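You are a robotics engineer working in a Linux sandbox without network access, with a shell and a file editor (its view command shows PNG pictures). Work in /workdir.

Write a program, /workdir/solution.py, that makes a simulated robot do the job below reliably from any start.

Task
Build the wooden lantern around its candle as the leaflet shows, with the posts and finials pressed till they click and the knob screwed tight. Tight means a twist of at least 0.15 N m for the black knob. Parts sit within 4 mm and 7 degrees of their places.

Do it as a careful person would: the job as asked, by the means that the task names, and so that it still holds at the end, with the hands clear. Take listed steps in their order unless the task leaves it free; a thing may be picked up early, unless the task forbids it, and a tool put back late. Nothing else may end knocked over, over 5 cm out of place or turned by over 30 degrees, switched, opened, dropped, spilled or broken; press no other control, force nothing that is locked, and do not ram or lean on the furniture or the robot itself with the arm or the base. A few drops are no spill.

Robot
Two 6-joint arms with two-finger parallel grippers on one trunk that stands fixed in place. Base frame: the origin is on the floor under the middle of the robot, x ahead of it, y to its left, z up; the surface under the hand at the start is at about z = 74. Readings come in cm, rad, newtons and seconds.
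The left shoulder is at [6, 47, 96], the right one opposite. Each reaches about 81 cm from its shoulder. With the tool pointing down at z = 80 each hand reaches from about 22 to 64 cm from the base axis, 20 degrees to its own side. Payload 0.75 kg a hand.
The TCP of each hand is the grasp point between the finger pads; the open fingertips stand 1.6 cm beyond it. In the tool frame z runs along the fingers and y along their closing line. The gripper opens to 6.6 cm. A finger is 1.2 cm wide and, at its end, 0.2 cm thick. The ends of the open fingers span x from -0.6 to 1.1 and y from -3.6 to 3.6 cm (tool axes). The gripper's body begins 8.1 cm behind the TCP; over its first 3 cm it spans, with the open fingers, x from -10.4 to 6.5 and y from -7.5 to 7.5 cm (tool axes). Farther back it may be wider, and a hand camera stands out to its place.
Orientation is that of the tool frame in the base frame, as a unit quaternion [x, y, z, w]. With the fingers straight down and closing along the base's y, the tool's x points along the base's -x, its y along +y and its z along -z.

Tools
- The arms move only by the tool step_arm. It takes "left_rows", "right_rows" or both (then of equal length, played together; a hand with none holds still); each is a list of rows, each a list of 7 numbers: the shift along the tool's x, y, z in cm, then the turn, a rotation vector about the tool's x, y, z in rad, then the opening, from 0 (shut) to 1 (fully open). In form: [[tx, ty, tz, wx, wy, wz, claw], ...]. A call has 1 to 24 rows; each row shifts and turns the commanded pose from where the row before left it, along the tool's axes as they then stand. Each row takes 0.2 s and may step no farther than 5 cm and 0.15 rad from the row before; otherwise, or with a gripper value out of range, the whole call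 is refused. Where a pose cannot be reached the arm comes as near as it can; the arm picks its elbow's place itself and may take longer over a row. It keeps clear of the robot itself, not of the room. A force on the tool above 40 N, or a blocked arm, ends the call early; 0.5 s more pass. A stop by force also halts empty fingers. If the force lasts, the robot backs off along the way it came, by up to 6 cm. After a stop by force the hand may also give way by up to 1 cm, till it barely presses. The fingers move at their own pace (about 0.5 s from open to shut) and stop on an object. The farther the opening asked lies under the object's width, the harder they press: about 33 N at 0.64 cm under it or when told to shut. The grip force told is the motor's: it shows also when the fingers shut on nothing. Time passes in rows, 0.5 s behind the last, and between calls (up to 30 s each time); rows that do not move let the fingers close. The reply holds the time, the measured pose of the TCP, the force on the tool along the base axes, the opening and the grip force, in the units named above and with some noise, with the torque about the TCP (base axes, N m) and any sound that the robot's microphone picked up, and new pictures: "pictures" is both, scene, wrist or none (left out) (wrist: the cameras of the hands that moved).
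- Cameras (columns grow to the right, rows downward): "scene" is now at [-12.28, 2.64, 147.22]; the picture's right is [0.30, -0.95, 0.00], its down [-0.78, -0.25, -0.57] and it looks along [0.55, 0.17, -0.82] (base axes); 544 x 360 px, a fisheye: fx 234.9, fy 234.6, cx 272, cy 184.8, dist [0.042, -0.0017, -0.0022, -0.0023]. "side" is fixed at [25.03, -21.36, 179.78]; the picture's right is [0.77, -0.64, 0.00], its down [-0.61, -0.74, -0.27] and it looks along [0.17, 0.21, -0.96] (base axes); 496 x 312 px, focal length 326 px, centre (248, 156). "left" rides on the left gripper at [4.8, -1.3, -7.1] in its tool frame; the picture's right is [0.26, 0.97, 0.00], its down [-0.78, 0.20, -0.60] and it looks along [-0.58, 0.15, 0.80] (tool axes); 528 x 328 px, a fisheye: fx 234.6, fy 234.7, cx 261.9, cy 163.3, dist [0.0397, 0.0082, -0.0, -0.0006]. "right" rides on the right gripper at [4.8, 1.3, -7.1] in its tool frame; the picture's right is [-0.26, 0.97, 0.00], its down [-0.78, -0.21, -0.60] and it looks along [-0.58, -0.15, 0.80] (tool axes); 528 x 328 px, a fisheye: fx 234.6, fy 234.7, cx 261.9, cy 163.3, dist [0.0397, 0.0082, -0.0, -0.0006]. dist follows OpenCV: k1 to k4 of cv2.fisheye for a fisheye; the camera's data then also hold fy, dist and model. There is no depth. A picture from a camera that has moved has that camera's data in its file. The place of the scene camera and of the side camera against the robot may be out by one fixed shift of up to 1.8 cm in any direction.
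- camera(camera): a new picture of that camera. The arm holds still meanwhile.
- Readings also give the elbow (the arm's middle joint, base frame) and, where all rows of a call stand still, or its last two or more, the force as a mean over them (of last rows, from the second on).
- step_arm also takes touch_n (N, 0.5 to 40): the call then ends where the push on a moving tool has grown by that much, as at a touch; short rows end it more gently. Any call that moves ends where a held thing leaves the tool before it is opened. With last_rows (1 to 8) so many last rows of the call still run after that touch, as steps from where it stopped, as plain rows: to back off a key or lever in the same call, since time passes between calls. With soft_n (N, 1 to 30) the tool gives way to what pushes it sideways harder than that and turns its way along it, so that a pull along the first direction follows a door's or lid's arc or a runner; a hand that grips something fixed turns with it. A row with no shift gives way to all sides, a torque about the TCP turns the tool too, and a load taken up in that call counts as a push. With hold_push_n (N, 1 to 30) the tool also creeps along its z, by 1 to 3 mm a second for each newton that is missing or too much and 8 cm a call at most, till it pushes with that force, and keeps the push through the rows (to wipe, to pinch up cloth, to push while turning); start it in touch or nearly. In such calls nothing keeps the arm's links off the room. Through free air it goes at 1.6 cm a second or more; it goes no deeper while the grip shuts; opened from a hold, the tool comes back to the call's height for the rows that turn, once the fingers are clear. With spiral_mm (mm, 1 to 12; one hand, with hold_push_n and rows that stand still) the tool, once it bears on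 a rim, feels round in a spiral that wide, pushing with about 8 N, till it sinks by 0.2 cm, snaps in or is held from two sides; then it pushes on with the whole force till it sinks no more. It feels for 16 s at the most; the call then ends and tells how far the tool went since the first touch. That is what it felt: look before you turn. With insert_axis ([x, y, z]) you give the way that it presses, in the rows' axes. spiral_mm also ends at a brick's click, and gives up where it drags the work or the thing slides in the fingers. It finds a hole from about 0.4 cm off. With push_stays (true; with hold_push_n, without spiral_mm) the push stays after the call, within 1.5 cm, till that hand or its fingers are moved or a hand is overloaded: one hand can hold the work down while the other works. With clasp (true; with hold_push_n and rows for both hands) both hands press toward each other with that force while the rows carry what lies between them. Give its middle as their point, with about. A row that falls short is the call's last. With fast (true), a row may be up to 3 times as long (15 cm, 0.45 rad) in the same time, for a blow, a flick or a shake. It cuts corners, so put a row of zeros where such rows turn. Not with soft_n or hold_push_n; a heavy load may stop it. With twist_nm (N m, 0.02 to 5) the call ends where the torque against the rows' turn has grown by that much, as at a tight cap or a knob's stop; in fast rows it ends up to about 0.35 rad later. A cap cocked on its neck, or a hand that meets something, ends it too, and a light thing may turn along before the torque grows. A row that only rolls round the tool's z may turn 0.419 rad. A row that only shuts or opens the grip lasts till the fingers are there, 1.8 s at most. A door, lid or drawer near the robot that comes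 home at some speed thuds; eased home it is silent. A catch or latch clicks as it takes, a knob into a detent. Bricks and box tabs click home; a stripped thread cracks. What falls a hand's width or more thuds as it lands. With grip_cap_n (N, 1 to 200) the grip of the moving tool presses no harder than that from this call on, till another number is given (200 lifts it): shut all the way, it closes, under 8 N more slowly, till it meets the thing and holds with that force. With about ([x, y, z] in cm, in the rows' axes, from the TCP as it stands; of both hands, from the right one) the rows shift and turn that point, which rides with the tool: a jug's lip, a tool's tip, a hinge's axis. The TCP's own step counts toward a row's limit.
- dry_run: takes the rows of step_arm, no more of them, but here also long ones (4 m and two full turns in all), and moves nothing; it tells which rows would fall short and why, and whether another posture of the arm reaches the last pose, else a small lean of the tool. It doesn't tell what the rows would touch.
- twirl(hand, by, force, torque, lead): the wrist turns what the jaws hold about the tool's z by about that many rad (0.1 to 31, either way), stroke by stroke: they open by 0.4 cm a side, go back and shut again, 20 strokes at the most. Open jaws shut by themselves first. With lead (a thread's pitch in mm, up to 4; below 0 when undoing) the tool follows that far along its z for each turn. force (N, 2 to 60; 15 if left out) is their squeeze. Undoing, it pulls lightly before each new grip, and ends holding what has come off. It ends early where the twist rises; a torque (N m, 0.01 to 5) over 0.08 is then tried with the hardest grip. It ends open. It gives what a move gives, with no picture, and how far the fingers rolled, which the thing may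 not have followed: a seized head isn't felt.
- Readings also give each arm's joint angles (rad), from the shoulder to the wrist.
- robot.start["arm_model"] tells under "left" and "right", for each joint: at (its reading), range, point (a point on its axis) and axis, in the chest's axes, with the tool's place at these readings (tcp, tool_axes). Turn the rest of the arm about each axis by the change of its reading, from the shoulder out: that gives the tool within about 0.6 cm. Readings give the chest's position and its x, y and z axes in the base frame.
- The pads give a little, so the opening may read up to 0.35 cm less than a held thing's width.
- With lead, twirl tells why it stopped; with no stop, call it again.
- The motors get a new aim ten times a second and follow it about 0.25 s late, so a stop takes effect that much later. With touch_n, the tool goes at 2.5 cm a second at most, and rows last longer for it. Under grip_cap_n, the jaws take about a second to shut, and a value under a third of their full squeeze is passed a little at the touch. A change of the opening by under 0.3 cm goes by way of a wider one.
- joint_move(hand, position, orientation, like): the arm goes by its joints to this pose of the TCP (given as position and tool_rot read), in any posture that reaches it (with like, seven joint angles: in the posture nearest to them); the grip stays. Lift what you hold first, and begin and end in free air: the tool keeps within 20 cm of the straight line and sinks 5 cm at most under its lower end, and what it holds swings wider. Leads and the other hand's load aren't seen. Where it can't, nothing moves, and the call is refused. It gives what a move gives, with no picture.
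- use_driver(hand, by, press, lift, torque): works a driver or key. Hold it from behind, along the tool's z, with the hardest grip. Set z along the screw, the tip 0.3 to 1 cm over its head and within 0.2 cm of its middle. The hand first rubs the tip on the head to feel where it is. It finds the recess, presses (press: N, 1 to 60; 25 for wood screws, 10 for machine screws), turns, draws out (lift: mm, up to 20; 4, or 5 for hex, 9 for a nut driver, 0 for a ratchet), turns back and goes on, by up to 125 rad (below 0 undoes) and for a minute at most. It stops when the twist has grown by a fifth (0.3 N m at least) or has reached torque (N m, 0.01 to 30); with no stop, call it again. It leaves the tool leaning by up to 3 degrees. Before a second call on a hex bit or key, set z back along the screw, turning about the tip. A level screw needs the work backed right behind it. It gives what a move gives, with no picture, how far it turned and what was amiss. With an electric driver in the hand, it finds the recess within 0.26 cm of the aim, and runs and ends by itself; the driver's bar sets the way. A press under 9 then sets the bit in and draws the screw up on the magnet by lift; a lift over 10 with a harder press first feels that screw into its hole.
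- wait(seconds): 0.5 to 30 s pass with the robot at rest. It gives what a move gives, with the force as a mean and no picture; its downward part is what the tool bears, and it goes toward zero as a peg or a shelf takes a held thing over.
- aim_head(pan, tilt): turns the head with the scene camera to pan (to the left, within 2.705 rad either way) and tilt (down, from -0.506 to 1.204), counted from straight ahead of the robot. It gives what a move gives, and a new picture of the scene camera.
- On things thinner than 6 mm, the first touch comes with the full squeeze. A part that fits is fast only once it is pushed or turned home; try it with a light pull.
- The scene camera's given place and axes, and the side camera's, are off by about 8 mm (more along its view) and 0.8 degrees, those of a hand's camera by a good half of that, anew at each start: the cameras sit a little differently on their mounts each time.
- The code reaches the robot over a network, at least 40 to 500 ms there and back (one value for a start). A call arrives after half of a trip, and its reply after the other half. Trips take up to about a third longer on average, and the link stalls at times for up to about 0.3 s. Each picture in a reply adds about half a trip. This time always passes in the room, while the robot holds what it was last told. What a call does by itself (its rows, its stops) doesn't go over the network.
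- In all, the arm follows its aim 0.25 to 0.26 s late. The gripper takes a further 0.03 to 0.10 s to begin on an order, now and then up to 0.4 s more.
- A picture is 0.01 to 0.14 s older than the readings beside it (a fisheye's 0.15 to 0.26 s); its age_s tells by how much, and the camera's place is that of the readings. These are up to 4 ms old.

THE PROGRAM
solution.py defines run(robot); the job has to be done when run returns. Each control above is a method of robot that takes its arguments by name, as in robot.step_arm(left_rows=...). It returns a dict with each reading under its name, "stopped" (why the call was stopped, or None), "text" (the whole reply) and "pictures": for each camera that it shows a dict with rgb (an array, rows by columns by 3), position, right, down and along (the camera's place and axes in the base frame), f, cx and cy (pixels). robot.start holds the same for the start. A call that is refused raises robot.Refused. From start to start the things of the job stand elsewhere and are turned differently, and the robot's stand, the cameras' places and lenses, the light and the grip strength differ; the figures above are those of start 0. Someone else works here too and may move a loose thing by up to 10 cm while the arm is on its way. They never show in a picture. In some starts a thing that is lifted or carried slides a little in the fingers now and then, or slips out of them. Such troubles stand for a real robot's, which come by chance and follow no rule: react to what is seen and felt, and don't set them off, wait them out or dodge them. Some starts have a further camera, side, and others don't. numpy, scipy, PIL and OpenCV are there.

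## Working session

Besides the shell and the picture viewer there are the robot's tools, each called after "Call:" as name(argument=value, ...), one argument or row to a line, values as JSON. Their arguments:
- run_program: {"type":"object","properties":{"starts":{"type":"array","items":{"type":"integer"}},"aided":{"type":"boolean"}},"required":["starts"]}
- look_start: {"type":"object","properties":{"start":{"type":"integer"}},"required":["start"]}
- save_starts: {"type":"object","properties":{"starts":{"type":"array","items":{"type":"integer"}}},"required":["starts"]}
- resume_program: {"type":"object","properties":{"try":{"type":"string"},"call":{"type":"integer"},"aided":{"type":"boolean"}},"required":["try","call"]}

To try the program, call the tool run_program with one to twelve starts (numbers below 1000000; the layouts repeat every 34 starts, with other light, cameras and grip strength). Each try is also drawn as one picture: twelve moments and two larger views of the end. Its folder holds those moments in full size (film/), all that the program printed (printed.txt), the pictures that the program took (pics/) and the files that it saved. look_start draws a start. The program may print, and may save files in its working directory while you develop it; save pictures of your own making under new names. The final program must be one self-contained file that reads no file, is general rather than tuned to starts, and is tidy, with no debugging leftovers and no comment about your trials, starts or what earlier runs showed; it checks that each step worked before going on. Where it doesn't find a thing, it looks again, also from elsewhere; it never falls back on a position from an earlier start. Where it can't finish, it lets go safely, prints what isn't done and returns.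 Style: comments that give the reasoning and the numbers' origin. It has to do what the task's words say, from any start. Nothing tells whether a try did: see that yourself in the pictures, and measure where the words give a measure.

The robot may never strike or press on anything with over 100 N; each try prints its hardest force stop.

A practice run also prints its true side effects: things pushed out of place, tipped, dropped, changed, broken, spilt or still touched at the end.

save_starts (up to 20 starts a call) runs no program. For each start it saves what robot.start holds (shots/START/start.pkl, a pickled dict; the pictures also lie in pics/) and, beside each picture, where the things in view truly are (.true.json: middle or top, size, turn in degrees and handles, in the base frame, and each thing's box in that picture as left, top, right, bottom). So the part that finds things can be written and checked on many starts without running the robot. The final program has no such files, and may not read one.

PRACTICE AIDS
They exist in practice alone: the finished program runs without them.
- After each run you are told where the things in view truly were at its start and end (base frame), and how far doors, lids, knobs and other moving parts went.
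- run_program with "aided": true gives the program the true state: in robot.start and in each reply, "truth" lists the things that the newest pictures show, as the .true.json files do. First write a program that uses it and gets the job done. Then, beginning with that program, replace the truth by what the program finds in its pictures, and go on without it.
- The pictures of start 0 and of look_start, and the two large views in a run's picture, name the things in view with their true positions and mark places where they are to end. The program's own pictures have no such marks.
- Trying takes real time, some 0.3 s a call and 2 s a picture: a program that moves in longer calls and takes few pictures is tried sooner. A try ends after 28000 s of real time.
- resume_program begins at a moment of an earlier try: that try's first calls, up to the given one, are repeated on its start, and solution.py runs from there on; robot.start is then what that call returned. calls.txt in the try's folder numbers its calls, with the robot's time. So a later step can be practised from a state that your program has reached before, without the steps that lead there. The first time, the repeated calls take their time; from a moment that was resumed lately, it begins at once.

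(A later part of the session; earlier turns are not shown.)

```bash
cd /workdir; cat src/b_shapes.py src/d_finding.py
```

```text
# ---------------------------------------------------------------- shapes

GREEN, BROWN, CREAM, WHITE, BLACK, GREY = range(6)


class Shape:
    """A thing as boxes, upright cylinders and balls, with sample points on its edges.

    An edge point is a row of: place, direction of the edge, the normals of the two faces that
    meet there, colour, and the length of edge that it stands for.
    """

    def __init__(self, colour, spacing):
        self.colour, self.spacing = colour, spacing
        self.boxes, self.cylinders, self.balls = [], [], []
        self.edges = np.zeros((0, 14))

    def _points(self, place, along, face1, face2, colour, length):
        rows = np.zeros((len(place), 14))
        rows[:, :3], rows[:, 3:6], rows[:, 6:9], rows[:, 9:12] = place, along, face1, face2
        rows[:, 12], rows[:, 13] = self.colour if colour is None else colour, length / len(place)
        return rows

    def line(self, a, b, face1, face2, colour=None):
        a, b = np.array(a, float), np.array(b, float)
        count = max(2, round(norm(b - a) / self.spacing))
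        place = a + np.outer((np.arange(count) + 0.8) / (count + 0.6), b - a)   # keeps off the corners
        self.edges = np.vstack([self.edges, self._points(place, unit(b - a), face1, face2, colour, norm(b - a))])
        return self

    def rectangle(self, x, y, z, wide, deep, facing, inward=False, colour=None):
        """The rim of a level face that looks up (1) or down (-1); inward makes it a hole's rim."""
        for side, along, half, length in ((0, 1, wide / 2, deep / 2), (1, 0, deep / 2, wide / 2)):
            for out in (np.eye(3)[side], -np.eye(3)[side]):
                middle, reach = np.array([x, y, z]) + out * half, np.eye(3)[along] * length
                self.line(middle - reach, middle + reach, UP * facing, -out if inward else out, colour)
        return self

    def ring(self, x, y, z, radius, facing, inward=False, colour=None):
        count = max(10, round(2 * np.pi * radius / self.spacing))
        angle = np.arange(count) * 2 * np.pi / count
        out = np.c_[np.cos(angle), np.sin(angle), np.zeros(count)]
        rows = self._points([x, y, z] + radius * out, cross(UP, out), UP * facing, -out if inward else out,
                            colour, 2 * np.pi * radius)
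        self.edges = np.vstack([self.edges, rows])
        return self

    def solid(self, x, y, low, high, wide, deep):
        self.boxes.append((np.array([x, y, (low + high) / 2]), np.array([wide, deep, high - low]) / 2))
        return self

    def box(self, x, y, low, high, wide, deep, ends=(-1, 1), colour=None):
        for facing in ends:
            self.rectangle(x, y, high if facing > 0 else low, wide, deep, facing, colour=colour)
        for i, j in itertools.product((-1, 1), repeat=2):
            corner = x + i * wide / 2, y + j * deep / 2
            self.line((*corner, low), (*corner, high), (i, 0, 0), (0, j, 0), colour)
        return self.solid(x, y, low, high, wide, deep)

    def cylinder(self, x, y, low, high, radius, ends=(-1, 1), colour=None):
        for facing in ends:
            self.ring(x, y, high if facing > 0 else low, radius, facing, colour=colour)
        self.cylinders.append((x, y, low, high, radius, colour))
        return self

    def ball(self, z, radius, half_height, cut=np.inf):
        """A ball that may be squashed, or cut flat this far above and below its middle."""
        self.balls.append((np.array([0, 0, z]), np.array([radius, radius, half_height]), cut))
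        return self

    def done(self):
        """Works out the boxes round all solids, and the ball round those."""
        self.blocks = (self.boxes + [(middle, np.minimum(half, [np.inf, np.inf, cut])) for middle, half, cut in self.balls]
                       + [(np.array([x, y, (low + high) / 2]), np.array([r, r, (high - low) / 2]))
                          for x, y, low, high, r, _ in self.cylinders])
        self.rounding = [0.0] * len(self.boxes) + [half[0] for _, half in self.blocks[len(self.boxes):]]
        extremes = np.array([*self.edges[:, :3], *(middle + sign * half for middle, half in self.blocks for sign in (-1, 1))])
        low, high = extremes.min(0), extremes.max(0)
        self.middle, self.half = (low + high) / 2, (high - low) / 2
        self.radius, self.height = norm(self.half), high[2]
        return self

    def outline(self, eye):
        """The edge points that face the eye, with the outlines of the round solids."""
        view = eye - self.edges[:, :3]
        found = [self.edges[((view * self.edges[:, 6:9]).sum(1) > 0) | ((view * self.edges[:, 9:12]).sum(1) > 0)]]
        for x, y, low, high, radius, colour in self.cylinders:
            towards = eye[:2] - [x, y]
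            count = max(1, round((high - low) / self.spacing))
            heights = np.outer(low + (high - low) * (np.arange(count) + 0.5) / count, UP)
            for sign in (-1, 1) if norm(towards) > 1.5 * radius else ():
                angle = np.arctan2(towards[1], towards[0]) + sign * np.arccos(radius / norm(towards))
                out, view = np.array([np.cos(angle), np.sin(angle), 0]), np.array([*unit(towards), 0])
                found.append(self._points([x, y, 0] + radius * out + heights, UP, out + view, out - view,
                                          colour, high - low))
        for middle, half, cut in self.balls:
            view = (eye - middle) / half
            first = unit(cross(view, np.array([0.6, 0.8, 0])))
            second, angle = cross(unit(view), first), np.arange(32)[:, None] * np.pi / 16
            out = first * np.cos(angle) + second * np.sin(angle)
            place = view / (view @ view) + np.sqrt(max(1 - 1 / (view @ view), 0)) * out
            found.append(self._points(middle + place * half, unit(cross(view, out) * half), out + unit(view),
                                      out - unit(view), None, 2 * np.pi * half[0])[abs(place * half)[:, 2] < cut])
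        return np.vstack(found)

    def hides(self, points, eye):
        """Which of the points have one of the solids between them and the eye."""
        skin = 0.02   # a point on a solid's own surface must not count as behind it
        ray = eye - points + 1e-9
        hidden = np.zeros(len(points), bool)

        def slabs(start, way, half):
            a, b = (-half - start) / way, (half - start) / way
            return np.minimum(a, b).max(1), np.maximum(a, b).min(1)

        def sphere(start, way):
            a, b = (way * way).sum(1), (start * way).sum(1)
            root = np.sqrt(np.maximum(b * b - a * ((start * start).sum(1) - 1), 0))
            return (-b - root) / a, (-b + root) / a

        spans = [slabs(points - middle, ray, half - skin) for middle, half in self.boxes]
        # A cylinder is a ball without end that is cut flat.
        rods = [((x, y, (low + high) / 2), np.array([r, r, np.inf]), (high - low) / 2) for x, y, low, high, r, _ in self.cylinders]
        for middle, half, cut in self.balls + rods:
            a = sphere((points - middle) / (half - skin), ray / (half - skin))
            b = slabs(points[:, 2:] - middle[2], ray[:, 2:], cut - skin)
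            spans.append((np.maximum(a[0], b[0]), np.minimum(a[1], b[1])))
        for enter, leave in spans:
            hidden |= (leave > np.maximum(enter, 0)) & (enter < 1)
        return hidden


# The kit's sizes, measured from close pictures of its parts. Each part's origin is the middle of
# its underside.
BASE_TOP = 2.0
CORNERS = [(5.0 * i, 5.0 * j) for i, j in ((1, 1), (-1, 1), (-1, -1), (1, -1))]
TENON, POST_TOP = 1.1, 14.12
PANEL_HEIGHT = 12.8
ROOF_TOP, SCREW_TOP = 1.42, 7.7
ROOF_PINS = [(1.045 * x, 1.045 * y) for x, y in CORNERS]
BLOCK_HEIGHT = 1.2
BLOCK_WIDTHS = {'large block': 5.8, 'medium block': 4.5, 'small block': 3.2}
TRAY_FLOOR, TRAY_RIM, TRAY_SIZE = 0.5, 1.5, (32.0, 28.0)
LEAFLET_LEAN = 0.41
RACK_PLACES, POST_ROW, PANEL_ROW = (-4.6, 0.6, 5.8, 11.0), -6.95, 6.05   # along and across the left tray


def kit_shapes():
    shapes = {}
    base = shapes['base'] = Shape(BROWN, 0.5).box(0, 0, 0.25, BASE_TOP, 14.5, 14.5)
    base.cylinder(0, 0, BASE_TOP, BASE_TOP + 0.7, 0.33, (1,), CREAM)
    for x, y in CORNERS:
        base.rectangle(x, y, BASE_TOP, 1.2, 1.2, 1, inward=True)
    shapes['dish'] = Shape(BROWN, 0.4).cylinder(0, 0, 0, 1.5, 2.9).ring(0, 0, 1.5, 2.3, 1, inward=True)
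    shapes['candle'] = Shape(CREAM, 0.5).cylinder(0, 0, 0, 7.0, 2.19).solid(0, 0, 7.0, 8.9, 0.8, 0.8)
    post = shapes['post'] = Shape(GREY, 0.6).box(0, 0, TENON, POST_TOP, 2.0, 2.0).solid(0, 0, 0, TENON, 1.1, 1.1)
    post.cylinder(0, 0, POST_TOP, 15.0, 0.33, (1,), CREAM)
    shapes['panel'] = Shape(BROWN, 0.7).box(0, 0, 0, PANEL_HEIGHT, 8.6, 0.5)
    roof = shapes['roof'] = Shape(GREY, 0.5).box(0, 0, 0, ROOF_TOP, 13.25, 13.25)
    roof.box(0, 0, ROOF_TOP, 4.8, 1.15, 1.15, (1,), CREAM).cylinder(0, 0, 4.8, SCREW_TOP, 0.36, (1,))
    for x, y in ROOF_PINS:
        roof.cylinder(x, y, ROOF_TOP, ROOF_TOP + 0.7, 0.3, (1,), CREAM)
    for name, wide in BLOCK_WIDTHS.items():
        block = shapes[name] = Shape(BROWN, 0.35).box(0, 0, 0, BLOCK_HEIGHT, wide, wide)
        block.rectangle(0, 0, BLOCK_HEIGHT, 1.3, 1.3, 1, inward=True)
    bead = shapes['bead'] = Shape(GREY, 0.2).ball(0.9, 1.22, 1.22, cut=0.9)
    bead.ring(0, 0, 0, 0.82, -1).ring(0, 0, 1.8, 0.82, 1).ring(0, 0, 1.8, 0.43, 1, inward=True)
    knob = shapes['knob'] = Shape(BLACK, 0.3).cylinder(0, 0, 0, 0.9, 1.08, (-1,))
    knob.cylinder(0, 0, 0.9, 1.86, 1.48, (-1,)).ball(1.86, 1.48, 1.24)
    shapes['finial'] = Shape(BLACK, 0.2).cylinder(0, 0, 0, 0.95, 0.83, (-1,)).ball(0.95, 0.83, 0.85)
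    long, wide = TRAY_SIZE
    tray = shapes['tray'] = Shape(GREEN, 1.0).rectangle(0, 0, 0, long - 0.25, wide - 0.25, -1)
    tray.rectangle(0, 0, TRAY_RIM - 0.15, long - 0.1, wide - 0.1, 1)   # the rim is rounded
    tray.solid(0, 0, 0, TRAY_FLOOR, long - 0.3, wide - 0.3)
    for sign in (-1, 1):
        tray.solid(sign * (long / 2 - 0.3), 0, 0, TRAY_RIM - 0.15, 0.35, wide - 0.25)
        tray.solid(0, sign * (wide / 2 - 0.3), 0, TRAY_RIM - 0.15, long - 0.25, 0.35)
    rack = shapes['rack'] = Shape(CREAM, 0.8).box(3.2, POST_ROW, TRAY_FLOOR, TRAY_FLOOR + TENON, 20.0, 3.4, (1,))
    for x in RACK_PLACES:
        rack.solid(x - 0.65, PANEL_ROW, TRAY_FLOOR, 1.7, 0.6, 7.2).solid(x + 0.65, PANEL_ROW, TRAY_FLOOR, 1.7, 0.6, 7.2)
    shapes['leaflet'] = Shape(CREAM, 1.5).box(0, 0, 0, 29.7, 0.3, 42.0)
    # The robot's own stand, with the margin at which the arms refuse to go nearer.
    shapes['stand'] = Shape(BLACK, 1.0).solid(-6, 0, 0, 85.0, 50, 130)
    shapes['wall'] = Shape(GREY, 1.0).solid(0, -5, 0, 100, 200, 10)
    shapes['sticks'] = Shape(CREAM, 0.8).box(10, 5, TRAY_FLOOR, 1.7, 0.8, 10, (1,)).box(4, 5, TRAY_FLOOR, 1.7, 0.8, 10, (1,))
    # The gripper behind its fingers, within the span that the task gives: the rail, the bracket,
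    # the camera and the wrist.
    shapes['gripper'] = (Shape(BLACK, 1.0).solid(0.25, 0, -11.1, -8.1, 7.5, 15.0).solid(-6.9, 0, -14.0, -8.1, 7.0, 6.0)
                         .solid(5.0, 0, -11.0, -6.2, 3.0, 5.0).solid(0, 0, -23.0, -11.1, 7.0, 7.0))
    shapes['fingers'] = Shape(BLACK, 1.0).solid(0.6, 0, -8.1, 1.6, 5.0, 13.0)
    shapes['forearm'] = Shape(BLACK, 1.0).solid(0, 0, -3.0, FOREARM, 7.0, 7.0)
    return {name: shape.done() for name, shape in shapes.items()}


SHAPES = kit_shapes()

# A finger in the tool frame, measured from the hand cameras' pictures, with y counted outward from
# its inner face. Its tip, knuckle, bulge and root are each given as z, both ends in x, and thickness.
FINGER = [(1.6, -0.18, 0.78, 0.21), (-3.4, -1.4, 1.9, 3.0), (-4.7, -1.7, 2.95, 3.9), (-7.0, -2.0, 3.2, 4.2)]
TIP = np.array([0.3, 0.0, 1.6])


def finger_corners(gap, side):
    return [np.array([(x, side * (gap / 2 + y), z) for x in (back, front) for y in (0, thick)])
            for z, back, front, thick in FINGER]


def finger_section(z):
    """A finger's ends in x and its thickness at this z."""
    sections = np.array(FINGER)[::-1]
    return [np.interp(z, sections[:, 0], sections[:, k]) for k in (1, 2, 3)]


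def finger_bodies(gap):
    """Both fingers as stacks of boxes, for what they hide."""
    shape = Shape(BLACK, 1.0)
    for side, (low, high) in itertools.product((-1, 1), itertools.pairwise((-8.1, -4.7, -2.8, -1.2, 0.3, 1.6))):
        back, front, thick = finger_section((low + high) / 2)
        shape.solid((back + front) / 2, side * (gap + thick) / 2, low, high, front - back, thick)
    return shape.done()


def finger_shape(gap):
    """The edges that both fingertips show against the background: outer, inner and the very end."""
    shape = Shape(BLACK, 0.25)
    for side in (-1, 1):
        tip, inward = finger_corners(gap, side)[0], (0, -side, 0)
        shape.line(tip[3], tip[3] + [0.648, 1.17 * side, -3.0], (0.98, 0, 0.2), (0, 0.93 * side, 0.37))
        shape.line(tip[0], tip[0] + [-1.026, 0.264 * side, -3.0], (-0.95, 0, 0.3), inward)
        shape.line(tip[0], tip[2], UP, inward)
    return shape.done()


# ---------------------------------------------------------------- finding things

LOOSE = ['dish', 'candle', 'roof', *BLOCK_WIDTHS, 'bead', 'knob'] + ['finial'] * 4   # the parts that have no rack


def box_corners(middle, half):
    return middle + half * np.array(list(itertools.product((-1, 1), repeat=3)))


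class Finder:
    """Finds things in pictures whose poses are known: by colour in a view from above, then by edges."""
    # For each kind: its colour, the height at which it is widest, that width, and whether it is round.
    LOOKS = {'tray': (GREEN, 1.0, TRAY_SIZE, False), 'base': (BROWN, 1.6, (14.5, 14.5), False),
             'roof': (WHITE, 2.8, (13.2, 13.2), False), 'candle': (CREAM, 5.0, (4.4, 4.4), True),
             'dish': (BROWN, 1.3, (5.8, 5.8), True), 'bead': (WHITE, 1.9, (2.1, 2.1), True),
             'knob': (BLACK, 1.8, (3.0, 3.0), True), 'finial': (BLACK, 1.2, (1.8, 1.8), True),
             **{name: (BROWN, 1.1, (wide, wide), False) for name, wide in BLOCK_WIDTHS.items()}}
    AREA = np.array([[14.0, -78.0], [92.0, 70.0]])   # all of the table that either arm can reach
    GLIMPSE = 0.02   # the weight of the faintest view that counts in full; one from 30 cm above has 1

    def __init__(self, world):
        self.world = world
        self.probe = Thing(world, None, pose(), np.zeros(6))   # stands in for a guess while it is tested
        self.front = None   # the table's front edge, as x = front[0] + front[1] * y

    def floor_at(self, place):
        """The height of what a thing would stand on here."""
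        for tray in self.world.of('tray'):
            if (abs(carry(inverse(tray.pose()), place)[:2]) < np.array(TRAY_SIZE) / 2).all():
                return TABLE + TRAY_FLOOR
        return TABLE

    def on_table(self, places, margin=0.0):
        return places[..., 0] > self.front[0] + self.front[1] * places[..., 1] + margin

    def from_above(self, pictures, colour, height, cell, known=()):
        """The colour on a level plane and how well each cell was seen, leaving out what known things hide."""
        x, y = (np.arange(low, high, cell) for low, high in self.AREA.T)
        grid = np.stack(np.meshgrid(x, y, [TABLE + height], indexing='ij'), -1)[:, :, 0]
        total, weight = np.zeros(grid.shape[:2], np.float32), np.zeros(grid.shape[:2], np.float32)
        coarse = grid[::4, ::4]   # the projection is smooth, so every fourth cell is enough
        index = np.mgrid[:len(x), :len(y)].astype(np.float32) / 4
        for picture in pictures:
            free = picture.free.copy()
            for thing in known:
                for block in thing.shape.blocks:
                    picture.blot(free, carry(thing.pose(), box_corners(*block)), 1)
            way = picture.T[:3, 3] - coarse
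            sharpness = np.maximum(way[..., 2], 0) ** 4 / norm(way) ** 6 * 30 ** 2   # near and steep counts most
            maps = np.dstack([picture.pixels(coarse), sharpness]).astype(np.float32)
            u, v, sharpness = cv2.split(cv2.remap(maps, index[1], index[0], cv2.INTER_LINEAR, borderMode=cv2.BORDER_REPLICATE))
            seen = sharpness * cv2.remap(free, u, v, cv2.INTER_NEAREST)
            total += seen * cv2.remap(picture.paint[colour], u, v, cv2.INTER_LINEAR) / 255
            weight += seen
        return grid, total / (weight + 1e-6), weight

    def find_front_edge(self, pictures):
        """The table begins where the brown floor and the robot's black stand end."""
        grid, brown, weight = self.from_above(pictures, BROWN, 0, 0.5)
        seen = ramp(weight, 0, self.GLIMPSE)
        off = (brown + self.from_above(pictures, BLACK, 0, 0.5)[1] > 0.5) * seen
        on = seen - off
        split = (np.cumsum(off - 1.5 * on, 0)[:70]).argmax(0)
        columns = np.flatnonzero((abs(grid[0, :, 1]) < 45) & (split > 0) & (seen[split + 3, np.arange(len(split))] > 0.9))
        x, y = grid[split[columns], columns, 0] + 0.25, grid[0, columns, 1]
        lines = [(np.median(x - slope * y), slope) for slope in np.arange(-0.3, 0.3, 0.01)]
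        self.front = min(lines, key=lambda line: np.minimum(abs(x - line[0] - line[1] * y), 1.5).sum())

    def find_leaflet(self, picture):
        """The leaflet is the one leaning sheet that is full of print and has plain wall around it."""
        light = picture.tones[..., 0].astype(np.float32)
        printed = cv2.morphologyEx(light, cv2.MORPH_BLACKHAT, np.ones((7, 7))) > 0.15 * cv2.dilate(light, np.ones((7, 7)))
        printed = cv2.blur(cv2.morphologyEx(printed.astype(np.float32), cv2.MORPH_CLOSE, np.ones((9, 9))), (3, 3))
        wide, high = SHAPES['leaflet'].half[1], SHAPES['leaflet'].height
        sheet = [(0, y, z) for y in np.linspace(2 - wide, wide - 2, 10) for z in np.linspace(2, high - 2, 8)]
        around = [(0, y, z) for y in (-wide - 0.5, wide + 0.5) for z in np.linspace(8, high, 10)]
        around += [(0, y, high + 1) for y in np.linspace(-wide, wide, 12)]
        places = np.mgrid[52:84:0.7, -25:25:0.7, TABLE:TABLE + 1].reshape(3, -1).T
        options = []
        for yaw in np.arange(-0.3, 0.31, 0.05):
            R = about_z(yaw) @ about_y(LEAFLET_LEAN)
            inside, outside = (picture.sample(printed, picture.pixels(places[:, None] + np.array(points) @ R.T)).mean(1)
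                               for points in (sheet, around))
            options.append(((inside - outside).max(), pose(places[(inside - outside).argmax()], R)))
        return self.world.add('leaflet', max(options, key=lambda option: option[0])[1], spread(1.0, 0.01, 0.01, 0.04))

    def guesses(self, kind, pictures, count, known):
        """The poses at which the kind's colour fills its outline and stops there, best first."""
        colour, height, size, is_round = self.LOOKS[kind]
        cell = max(0.25, size[0] / 24)
        grid, paint, weight = self.from_above(pictures, colour, height, cell, known)
        seen, band = ramp(weight, 0, self.GLIMPSE), max(0.7, size[0] / 10)
        half = int((norm(size) / 2 + band) / cell) + 1
        cells = np.mgrid[-half:half + 1, -half:half + 1].transpose(1, 2, 0) * cell
        yaws = [0] if is_round else np.radians(np.arange(-30, 31, 5) if kind == 'tray' else np.arange(-45, 45, 10))
        scores = []
        for yaw in yaws:
            beyond = norm(cells) - size[0] / 2 if is_round else (abs(cells @ about_z(yaw)[:2, :2]) - np.array(size) / 2).max(-1)
            means = []
            for kernel, doubt in (((beyond < 0) & (beyond > -2 * band), 0.25), ((beyond > 0) & (beyond < band), 0.05)):
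                kernel = (kernel / kernel.sum()).astype(np.float32)
                means.append(cv2.filter2D(paint * seen, -1, kernel) / (cv2.filter2D(seen, -1, kernel) * (1 - doubt) + doubt))
            scores.append(means[0] - means[1])
        best = np.max(scores, 0)
        if self.front is not None:
            best *= self.on_table(grid)
        found = []
        for _ in range(count):
            i, j = np.unravel_index(best.argmax(), best.shape)
            if best[i, j] < 0.2:
                break
            place = grid[i, j] * [1, 1, 0]
            floor = TABLE if kind in ('tray', 'base') else TABLE + 1.4 if kind == 'roof' else self.floor_at(place)
            found.append((float(best[i, j]), upright(place + floor * UP, yaws[np.argmax([score[i, j] for score in scores])])))
            best[norm(grid[..., :2] - place[:2]) < 0.7 * size[1]] = 0
        return found

    def settle(self, thing, pictures, doubt):
        """Fits one thing to its four best pictures; returns the share of its edges found, and how many were sought."""
        start, prior, middle = thing.pose(), np.diag(np.asarray(doubt, float) ** -2), thing.middle()
        others = [(other.shape, other.pose()) for other in self.world.things if other is not thing]
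        sights = []
        for picture in sorted(pictures, key=lambda picture: norm(picture.T[:3, 3] - middle)):
            if len(sights) < 4 and picture.has(picture.free, picture.pixels(middle)):
                sights += [sight for sight in [Sight(picture, thing, start, others)] if sight.count >= 10]
        for reach in (16, 12, 8, 5, 3.5, 2.5)[2 * (thing.shape.height < 5):] if sights else ():
            for sight in sights:
                sight.project(thing.pose())
                sight.search(reach)
            to_middle = np.block([[np.eye(3), skew(thing.pose()[:3, 3] - thing.middle())], [np.zeros((3, 3)), np.eye(3)]])
            H, g = (sum(terms) for terms in zip(*(sight.evidence() for sight in sights)))
            step = np.linalg.solve(to_middle.T @ H @ to_middle + prior, to_middle.T @ g + prior @ step_to(start, thing.pose()))
            thing.put(nudged(thing.pose(), step), doubt)
        return agreement(sights), sum(sight.worth.sum() for sight in sights)

    def obstacles(self):
        return [thing for thing in self.world.things if thing.kind not in ('tray', 'wall', 'stand')]

    def coverage(self, pictures):
        """Places all over the table, and how well the pictures show what may lie there."""
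        grid, _, weight = self.from_above(pictures, BLACK, 1.0, 1.5, self.obstacles())
        return grid, weight

    def find(self, kinds, pictures):
        """Adds to the world those of the kinds that show in the pictures, the clearest first."""
        kinds, found = list(kinds), []
        for group in (('roof', 'candle'), tuple(self.LOOKS)):   # tall things hide small ones
            options, known = [], self.obstacles()
            for kind in sorted(set(kinds) & set(group)):
                self.probe.kind, self.probe.shape = kind, SHAPES[kind]
                for score, T in self.guesses(kind, pictures, kinds.count(kind) + 3, known):
                    self.probe.put(T, self.doubt(kind, 0.6))
                    share, worth = self.settle(self.probe, pictures, self.doubt(kind, 0.6))
                    options.append((share * worth / (worth + 4) + 0.5 * score, kind, self.probe.pose()))
            for merit, kind, T in sorted(options, key=lambda option: -option[0]):
                taken = any(norm(T[:2, 3] - thing.pose()[:2, 3]) < 0.8 * max(thing.shape.half[0], SHAPES[kind].half[0])
                            for thing in self.world.of('base', *LOOSE) if thing.kind != 'roof' and thing.parent is None)
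                if merit > 0.7 and kind in kinds and not taken:
                    found.append(self.world.add(kind, T, self.doubt(kind, 0.25)))
                    kinds.remove(kind)
        return found

    @staticmethod
    def doubt(kind, shift):
        """Loose parts stand flat, but the roof may lie askew on a rim or on other parts."""
        return spread(shift, shift, shift / 5, shift / 4) if kind == 'roof' else spread(shift, 0.02, 0.003, shift / 3)
```

```bash
cd /workdir; cat harness.py; cat cl.sh tr.py u40.py u41.py; cat src/a_geometry.py | sed -n 1,200p
```

```text
# ================= development harness (not part of the final program)
import pickle, time, traceback, os, sys
np.set_printoptions(precision=2, suppress=True, linewidth=200, legacy='1.25')
OPT = {}
exec(open('/workdir/opt.py').read())
class Proxy:
    def __init__(s, robot, n=0):
        s.r, s.start, s.n, s.f, s.t = robot, robot.start, n, open('log.pkl', 'wb'), 0
        s.Refused = robot.Refused; s.keep('start', {}, robot.start)
    def keep(s, name, k, r):
        if name != 'camera' and time.time() - OPT.get('t0', time.time()) > 60 * (OPT.get('minutes', 999) + 6): raise SystemExit('time')
        r = dict(r); r['pictures'] = {c: {a: b for a, b in p.items() if a != 'rgb'} for c, p in r.get('pictures', {}).items()}
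        ex = {h: (H.command.copy(), H.way.copy(), H.learnt.copy(), H.held and H.held.kind) for h, H in B[0].bench.hands.items()} if B else None
        pickle.dump((name, k, r, ex), s.f); s.f.flush()
    def __getattr__(s, name):
        def call(**k):
            r = getattr(s.r, name)(**k); s.n += 1; s.keep(name, k, r); s.t = r.get('time', s.t)
            ex = [l for l in r['text'].split('\n') if l and not l.startswith(('time', 'left_', 'right_', 'chest', 'head pan')) and 'joints allow' not in l and 'stops so far' not in l]
            if ex and name != 'camera': log('   !', name, ex)
            return r
        return call
B, PX, LOGF, NPIC = [], [], [], [0]
def log(*a):
    print(f'[{PX[0].n} {PX[0].t:.0f}s]', *a, file=LOGF[0], flush=True)
class Pk(pickle.Pickler):
    def persistent_id(s, o):
        if isinstance(o, Proxy): return ('robot', 0)
        if isinstance(o, type) and globals().get(o.__name__) is o and o.__module__ == Builder.__module__: return ('class', o.__name__)
        if isinstance(o, Shape):
            for k, v in SHAPES.items():
                if v is o: return ('shape', k)
class Un(pickle.Unpickler):
    def persistent_load(s, p): return PX[0] if p[0] == 'robot' else globals()[p[1]] if p[0] == 'class' else SHAPES[p[1]]
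def hook(cls, name, before=None, after=None):
    if not hasattr(cls, name): return
    old = getattr(cls, name)
    def new(*a, **k):
        if before: before(*a, **k)
        r = old(*a, **k)
        if after: after(r, *a, **k)
        return r
    setattr(cls, name, new)
def checkpoint(b, name, *a):
    log('=====', name, 'cpu %.0f' % time.process_time(), 'min %.0f' % ((time.time() - OPT.get('t0', 0)) / 60))
    if name != 'end' and time.time() - OPT.get('t0', time.time()) > 60 * OPT.get('minutes', 999): raise SystemExit('time')
    if OPT.get('head') and len(b.todo) in OPT['head'] and b.todo[0] != 'survey': b.bench.look_with_head(); log('head')
    with open(f'cp{PX[0].n}.pkl', 'wb') as f: Pk(f).dump(b)
def ints(v): return ','.join('%d' % round(x) for x in v)
def miss(part):
    m = step_to(part.pose(), OPT['seat'].over(part, 0))
    return 'miss %s/%s' % (ints(m[:3] * 100), ints(m[3:] * 1000)) if norm(m[:2]) < 3 else ''
def looked(p, bench, hand, *a, **k):
    S = p.sights; NPIC[0] += 1; dots = []
    for s in S.values():
        if s.count and hasattr(s, 'spots'):
            g = s.hit & (abs(((s.found - s.spots) * s.across).sum(1)) < 1.1) if hasattr(s, 'found') and len(s.found) == len(s.spots) else np.zeros(s.count, bool)
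            dots.append(np.c_[s.spots, g].astype(np.float32))
    pickle.dump((PX[0].n, hand.side, np.vstack(dots) if dots else np.zeros((0, 3)), np.packbits(p.free)), DOTS); DOTS.flush()
    held = [h.held for h in bench.hands.values() if h.held]; f = OPT.get('focus')
    t = lambda x: '%s %.2f/%d' % (x.kind[:4], S[x].share, S[x].worth.sum())
    s = ''
    if held and OPT.get('seat'):
        s = miss(held[0])
        s += ' in %s' % ints((bench.world.x[held[0].unknowns] * [100, 100, 100, 1000, 1000, 1000])[[0, 2, 4]])
    elif f in S and OPT.get('plan') and hand is OPT['plan'].hand and f.parent is OPT['par']:
        s = 'off %s' % (inverse(OPT['plan'].grasp()) @ hand.pose())[:3, 3]
    log('look', hand.side[0], '%.2f' % agreement(S.values()), t(f) if f in S else '', s, *['LOW ' + t(x) for x in S if x is not f and x.kind not in ('tray','sticks','rack') and S[x].worth.sum() > 15 and S[x].share < .25 and hasattr(S[x], 'found')])
def transferring(b, plan):
    seat = plan.seat
    OPT.update(focus=plan.part, seat=seat, plan=plan, par=plan.part.parent); T = plan.goal @ plan.hold
    log('plan', plan.part.kind, plan.hand.side, 'cost %.1f' % OPT['cost'], 'tilt %.1f' % plan.grip.tilt, 'open %.1f' % plan.openings[0], 'lean %.2f' % plan.lean[1, 2], plan.part.pose()[:3, 3], '->', plan.goal[:3, 3], 'q', plan.hand.posture(plan.grasp())[1:], plan.hand.posture(T)[1:])
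hook(Builder, "step", lambda b, *a: checkpoint(b, *a)); hook(Bench, 'look', None, looked); hook(Fitter, 'watch', transferring)
hook(Fitter, 'confirm', None, lambda r, f, h, p: log('left', p.kind, miss(p)))
_T = Trouble.__init__
def _ti(s, *a): _T(s, *a); s.at = PX[0].n
_A = Builder.attempt
def _att(b, action, *a):
    def act(*a):
        try: action(*a)
        except Trouble as t:
            log(' X ', action.__name__, repr(t), '<', ' '.join(f.name for f in traceback.extract_tb(t.__traceback__)[1:] if f.name not in ('new', 'act'))); raise
    return _A(b, act, *a)
Builder.attempt = _att
hook(Hand, 'sink', None, lambda r, h, d, *a, **k: log('sink %.2f up %.2f' % (d, r), miss(h.held) if h.held else ''))
hook(Hand, 'hover', None, lambda r, h, T, n: log('hover', n, miss(h.held), 'aim', ints((T @ h.held.local() - OPT['seat'].pose())[:2, 3] * 100)) if h.held else 0)
hook(World, 'trace', None, lambda r, w, p, t, s: log('trace', t.kind, '%.2f' % r[0], ints((np.array(r[1]) - w.x[t.unknowns]) * [100, 100, 100, 1000, 1000, 1000])))
hook(Hand, 'press', None, lambda r, h, f, *a, **k: log('press', f, 'z %.2f' % h.pose()[2, 3], 'gap', h.gap))
hook(Hand, 'open', None, lambda r, h, g, squeeze=200: g == 0 and log('shut', h.gap, squeeze))
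hook(Hand, 'roll', None, lambda r, h, a, free=True: log('roll %.2f twist %.2f lag %.0f' % (a, h.twist, 1000 * (h.command[5] - h.q[5])), 'base yaw %.3f' % yaw_of(B[0].bench.base.pose())))
hook(Fitter, 'centre', None, lambda r, f, p, hold, n: log('centred', n, 'height %.2f' % p.seat.height(p.part), 'off', (shifted(hold, p.part.pose()[:3, 3]) - p.hand.pose())[:3, 3]))
hook(Finder, 'find', None, lambda r, f, kinds, *a, **k: log('found', len(r), 'of', len(kinds), [(t.kind[:3], *t.pose()[:2, 3].round(1)) for t in r]))
hook(Planner, 'cheapest', None, lambda r, *a: OPT.update(cost=r[0]))
def run(robot):
    global DOTS
    LOGF.append(open('log.txt', 'w')); DOTS = open('dots.pkl', 'wb'); cp = OPT.get('resume')
    PX.append(Proxy(robot, int(cp.split('cp')[-1][:-4]) if cp else 0))
    B.append(Un(open(cp, 'rb')).load() if cp else Builder(PX[0])); b = B[0]
    if 'steps' in OPT: b.todo = b.todo[:OPT['steps']]
    if 'patch' in OPT: OPT['patch'](b)
    OPT['t0'] = time.time(); OPT['skipped'] = []
    try:
        b.build()
        while OPT.get('skip') and len(b.todo) > 1 and b.todo[0] not in ('survey', 'base'):
            OPT['skipped'].append(b.todo.pop(0)); b.build()
    except BaseException as e:
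        log(traceback.format_exc()); print('FAILED', b.todo[:1], repr(e))
    checkpoint(b, "end"); print('calls', PX[0].n, 'pics', NPIC[0], 'cpu %.0f' % time.process_time(), 'left', len(b.todo), 'skipped', OPT['skipped'])
# cl.sh START from to : very compact log (hover, sink, trace, troubles)
python lg.py $1 "^\[$2 " 999 | awk -v a=$2 -v b=$3 '$1>=a && $1<=b' | grep -v " off \|=====" | sed 's/ miss / /; s/hover /h/; s/ aim / a/; s/sink /S/; s/ step_arm//; s/ [lr] \.[0-9]* [a-z]* /~/g; s/ LOW [a-z]* [^ ]*//g; s/ in [-0-9,]*$//; s/trace /T/' | cut -c1-${4:-70} | tr '\n' '|'; echo
# tr.py START a b names : changes of the truth
import sys,numpy as np
from see import *
d=rd(sys.argv[1]); L=stream(d+'/log.pkl'); n0=first(d); a,b=int(sys.argv[2]),int(sys.argv[3]); pat=sys.argv[4].split(',') if len(sys.argv)>4 else ['']
last={}
for k in range(a,min(b+1,n0+len(L))):
    T=L[k-n0][2].get('truth')
    if not T: continue
    out=[]
    for t in T:
        if not any(p in t['name'] for p in pat): continue
        v=(*t['centre'],t['yaw'],t['tilt']); old=last.setdefault(t['name'],[])
        same=[o for o in old if np.abs(np.subtract(o[:3],v[:3])).max()<.25 and abs((o[3]-v[3]+180)%360-180)<2.5 and abs(o[4]-v[4])<2.5]
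        if not same:
            old[:]=[o for o in old if np.abs(np.subtract(o[:3],v[:3])).max()>1.5][-6:]+[v]; out.append('%s %.1f,%.1f,%.1f y%d t%d'%(t['name'].replace('roof ','').replace('corner ','').replace('cross ','').replace(' block','').split()[-1],*v))
    if out: print(k,'; '.join(out))
# u40.py START a b : readings per call
import sys,numpy as np
from see import *
d=rd(sys.argv[1]); L=stream(d+'/log.pkl'); n0=first(d); a,b=int(sys.argv[2]),int(sys.argv[3]); pat=sys.argv[4] if len(sys.argv)>4 else None
for k in range(a,b+1):
    name,kw,r,ex=L[k-n0]
    if name=='camera':
        if pat: print(k,'cam',kw['camera'],[(t['name'][-8:],np.round(t.get('middle',t.get('top')),2).tolist(),t.get('turn',t.get('turned'))) for t in r.get('truth',[]) if any(p in t['name'] for p in pat.split(','))])
        continue
    s='left' if 'left_rows' in kw or kw.get('hand')=='left' else 'right'
    print(k,name[:5],s[0],len(kw.get(s+'_rows',[])),'p',r[s+'_position'],'F',r[s+'_ft_force'],'T',r[s+'_torque'],'gap',r[s+'_finger_gap'],r[s+'_finger_force'],'roll',r[s+'_joint angles'][-1],[l[:60] for l in r['text'].split('\n') if l.startswith(('heard','stopped'))] or '')
import sys; from see import *; import lib; from lib import *
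np.set_printoptions(precision=1,suppress=True,linewidth=200)
d=rd(sys.argv[1]); L=stream(d+'/log.pkl'); side=sys.argv[2]; ref=int(sys.argv[3])
tr=[t for t in L[ref][2]['truth'] if any(p in t['name'] for p in sys.argv[4].split(','))]
for k in map(int,sys.argv[5:]):
    r=L[k][2]; T=pose(r[side+'_position'],Rotation.from_quat(r[side+'_tool_rot']).as_matrix())
    print(k,T[:3,3],'z',T[:3,2],'x',T[:3,0],[carry(inverse(T),np.array([*t['centre'][:2],t['foot_top_z'][1]])) for t in tr])
"""Builds the wooden lantern with two soft arms and their hand cameras.

Lengths are in cm and angles in rad, in the robot's base frame; a pose is a 4 x 4 matrix.
"""
import collections
import contextlib
import copy
import functools
import itertools
import re

import cv2
import numpy as np
from scipy.linalg import block_diag
from scipy.sparse.csgraph import dijkstra
from scipy.spatial.transform import Rotation

cv2.setNumThreads(1)

HANDS = ('left', 'right')
TABLE = 74.0                      # the task's height of the work surface
UP = np.array([0.0, 0.0, 1.0])
QUARTERS = [k * np.pi / 2 for k in range(4)]


class Trouble(Exception):
    """A step did not work; the caller may look again and repeat it."""


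class Missing(Trouble):
    """A thing is not where it was thought to be."""

    def __init__(self, thing):
        super().__init__(f'the {thing.kind} is not where it was')
        self.thing = thing


# ---------------------------------------------------------------- poses

def turn(vector):
    return cv2.Rodrigues(np.asarray(vector, float))[0]


def turn_of(R):
    return Rotation.from_matrix(R).as_rotvec()


def about_y(angle):
    return turn([0, angle, 0])


def about_z(angle):
    return turn([0, 0, angle])


def pose(place=(0, 0, 0), R=np.eye(3)):
    T = np.eye(4)
    T[:3, :3], T[:3, 3] = R, place
    return T


def upright(place, yaw=0.0):
    return pose(place, about_z(yaw))


def inverse(T):
    return pose(-T[:3, 3] @ T[:3, :3], T[:3, :3].T)


def carry(T, points):
    return np.asarray(points) @ T[:3, :3].T + T[:3, 3]


def nudged(T, step):
    """T shifted by step[:3] and turned about its own origin by step[3:], along its parent's axes."""
    return pose(T[:3, 3] + step[:3], turn(step[3:]) @ T[:3, :3])


def shifted(T, step):
    return pose(T[:3, 3] + step, T[:3, :3])


def step_to(T1, T0):
    """The step that nudges T0 into T1."""
    return np.concatenate([T1[:3, 3] - T0[:3, 3], turn_of(T1[:3, :3] @ T0[:3, :3].T)])


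def yaw_of(T):
    return np.arctan2(T[1, 0], T[0, 0])


def lean_of(T):
    return np.arccos(np.clip(T[2, 2], -1, 1))


def wrap(angle, period=2 * np.pi):
    return (angle + period / 2) % period - period / 2


def ramp(value, low, high):
    return np.clip((value - low) / (high - low), 0, 1)


def norm(v):
    return np.sqrt((np.asarray(v, float) ** 2).sum(-1))


def unit(v):
    return v / (norm(v)[..., None] + 1e-12)


def cross(a, b):
    return a[..., [1, 2, 0]] * b[..., [2, 0, 1]] - a[..., [2, 0, 1]] * b[..., [1, 2, 0]]


def skew(v):
    return np.array([[0, -v[2], v[1]], [v[2], 0, -v[0]], [-v[1], v[0], 0]])


def spread(shift, height, lean, yaw):
    """Standard deviations of a pose: sideways, up, tipping and turning."""
    return np.array([shift, shift, height, lean, lean, yaw], float)


def tool_axes(heading, tilt, roll=0.0):
    """Fingers down, tipped forward by tilt towards heading, then rolled about themselves."""
    return about_z(heading) @ about_y(-tilt) @ np.diag([-1.0, 1, -1]) @ about_z(roll)


# ---------------------------------------------------------------- the arm as its motors read it

# Link lengths and joint ranges are those of robot.start['arm_model'], with the signs of the
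# right arm; the third of the seven readings belongs to a joint that these arms do not have.
SHOULDER = {'left': np.array([6.0, 47, 96]), 'right': np.array([6.0, -47, 96])}
UPPER_ARM, FOREARM, HAND_LENGTH = np.array([5.95, 0, 30]), 30.0, 19.97
CRANK = np.arctan2(UPPER_ARM[0], UPPER_ARM[2])
LOWEST = np.array([-3.05, -1.81, 0.035, -3.05, -1.83, -3.05])
HIGHEST = np.array([3.05, 1.22, 3.10, 3.05, 2.19, 3.05])
READINGS = [0, 1, 3, 4, 5, 6]
SIGNS = {'left': np.array([-1, 1, 1, -1, 1, -1]), 'right': np.ones(6)}


def linkage(side, q):
    """The tool's pose, and a point and the direction of each joint's axis."""
    waist = about_z(q[0])
    upper = waist @ about_y(q[1])
    fore = upper @ about_y(q[2])
    rolled = fore @ about_z(q[3])
    tool = rolled @ about_y(q[4]) @ about_z(q[5])
    elbow = SHOULDER[side] + upper @ UPPER_ARM
    wrist = elbow + fore[:, 2] * FOREARM
    points = np.array([SHOULDER[side], SHOULDER[side], elbow, wrist, wrist, wrist])
    axes = np.array([UP, waist[:, 1], waist[:, 1], fore[:, 2], rolled[:, 1], tool[:, 2]])
    return pose(wrist + tool[:, 2] * HAND_LENGTH, tool), points, axes


def jacobian(side, q):
    """How each joint shifts and turns the tool."""
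    tool, points, axes = linkage(side, q)
    return np.vstack([cross(axes, tool[:3, 3] - points).T, axes.T])


def joints_for(side, T):
    """Joint angles for any number of tool poses, elbow up and wrist bent forward."""
    wrist = T[..., :3, 3] - T[..., :3, 2] * HAND_LENGTH - SHOULDER[side]
    upper = norm(UPPER_ARM)
    bend = np.arccos(np.clip((norm(wrist) ** 2 - upper ** 2 - FOREARM ** 2) / (2 * upper * FOREARM), -1, 1))
    waist = np.arctan2(wrist[..., 1], wrist[..., 0])
    pitch = (np.arctan2(norm(wrist[..., :2]), wrist[..., 2]) + bend
             - np.arctan2(FOREARM * np.sin(bend), upper + FOREARM * np.cos(bend)))
    c, s, cp, sp = (f(angle)[..., None] for angle in (waist, pitch) for f in (np.cos, np.sin))
    out, y, up = c * T[..., 0, :3] + s * T[..., 1, :3], c * T[..., 1, :3] - s * T[..., 0, :3], T[..., 2, :3]
    x, z = cp * out - sp * up, sp * out + cp * up   # the tool's axes along the forearm's
    return np.stack([waist, pitch - bend - CRANK, bend + CRANK, np.arctan2(y[..., 2], x[..., 2]),
                     np.arccos(np.clip(z[..., 2], -1, 1)), np.arctan2(z[..., 1], -z[..., 0])], -1)


def strain(q):
    """What a posture costs: nothing when easy, without bound near a joint's stop or a straight elbow or wrist."""
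    bend, twist, pitch, roll = q[..., 2] - CRANK, abs(q[..., 3]), q[..., 4], abs(q[..., 5])
    cost = (3 * ramp(-bend, -0.9, -0.4) ** 2 + 3 * ramp(-pitch, -0.7, -0.2) ** 2 + 0.3 * twist ** 2
            + ramp(roll, 2.6, 2.9) + 2 * ramp(q[..., 1] - HIGHEST[1], -0.13, -0.03))
    spare = np.minimum(q - LOWEST, HIGHEST - q) - [0.12, 0.03, 0.12, 0.12, 0.12, 0.12]   # the shoulder's stop bounds the reach
    allowed = (spare > 0).all(-1) & (bend > 0.4) & (bend < 2.4) & (pitch > 0.2) & (twist < 1.9)
    return np.where(allowed, cost, np.inf)


def loads(side, q):
    """The weight on each joint, from how far out the arm's mass lies from its axis; about 1 at full stretch."""
    T, points, axes = linkage(side, q)
    masses = [0.4 * points[1] + 0.6 * points[2], 0.6 * points[2] + 0.4 * points[3], (points[3] + T[:3, 3]) / 2]
    beyond = np.array([np.sum(masses[k:], 0) - (3 - k) * point for k, point in zip((0, 0, 1, 2, 2, 2), points)])
    return -cross(axes, beyond)[:, 2] / 60
```

```bash
cd /workdir; cat lg.py; for s in 70 71 74 76 77 78 79 68; do echo == $s; grep -E "=====|plan " runs/022_start$s/log.txt | grep -A1 "===== panel" | grep -v "^--" | cut -c1-150 | sed 's/cpu.*//; s/cost//; s/open//' | awk '/=====/{printf "%s ", $1; next} {print $4,$5,$6,$7,$8,$12}' | tr '\n' '|'; grep "===== roof" runs/022_start$s/log.txt | cut -c1-12; done
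```

```text
# lg.py START[:RUN] [from-regex] [n]: compact log
import sys,re
from see import rd
t=open(rd(sys.argv[1])+'/log.txt').read().split('\n'); k=0
if len(sys.argv)>2: k=next(i for i,l in enumerate(t) if re.search(sys.argv[2],l))
out=[]
for l in t[k:]:
    if 'stops so far' in l and 'stopped' not in l: continue
    if l.startswith('  ') and 'Trouble' not in l and '--tb' not in sys.argv: continue
    l=re.sub(r'(?<![0-9])0\.','.',re.sub(r' +',' ',l)).replace('[ ','[').replace(' ]',']').replace('look ','').replace('-. ','0 ')
    l=re.sub(r'^\[(\d+) \d+s\]',r'\1',l)
    if out and re.match(r'\d+ [lr] ',l) and re.match(r'\d+ [lr] ',out[-1]) and 'miss' in l and 'miss' in out[-1] and int(l.split()[0])==int(out[-1].split()[0])+1:
        out[-1]=out[-1].split(' miss')[0]+' '+l.split(' ',1)[1]
    else: out.append(l[:330])
print('\n'.join(out[:int(sys.argv[3]) if len(sys.argv)>3 else 999]))
== 70
[338 panel left 1.1 tilt 0.6 [45.52|[451 panel left 0.5 tilt 0.4 [50.79|[500 panel left 0.1 tilt 0.1 [55.96|[544 panel left 0.6 tilt 0.3 [61.14|[606 1189s] 
== 71
[325 panel left 1.3 tilt 0.6 [43.35|[458 panel left 0.3 tilt 0.3 [48.61|[748 panel left 0.0 tilt 0.1 [53.86|[803 panel left 0.2 tilt 0.2 [59.05|[868 1665s] 
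== 74
[324 panel left 5.3 tilt 1.0 [45.59|[381 panel left 1.8 tilt 0.7 [50.83|[473 panel left 0.5 tilt 0.4 [56.07|[517 panel left 1.3 tilt 0.6 [61.29|[586 1304s] 
== 76
[309 panel left 0.7 tilt 0.4 [37.88|[362 panel left 0.1 tilt 0.2 [43.1|[407 panel left 0.0 tilt 0.0 [48.29|[463 panel left 0.0 tilt 0.0 [53.46|[506 1004s] 
== 77
[309 panel left 0.7 tilt 0.4 [51.18|[363 panel left 0.3 tilt 0.3 [56.4|[492 panel left 0.9 tilt 0.1 [61.62|[544 panel left 3.0 tilt 0.1 [66.8|[581 1082s] 
== 78
[331 panel left 0.8 tilt 0.5 [45.28|[375 panel left 0.8 tilt 0.5 [50.45|[442 panel left 0.0 tilt 0.1 [55.67|[502 panel left 1.6 tilt 0.1 [60.87|[550 1045s] 
== 79
[335 panel left 0.9 tilt 0.4 [40.56|[393 panel left 0.2 tilt 0.3 [45.78|[437 panel left 0.0 tilt 0.1 [50.96|[501 panel left 0.0 tilt 0.0 [56.14|[540 1024s] 
== 68
[377 panel left 2.6 tilt 0.7 [42.66|[420 panel left 0.4 tilt 0.4 [47.89|[472 panel left 0.1 tilt 0.2 [53.07|[549 panel left 0.2 tilt 0.2 [58.23|[602 1237s] 
```

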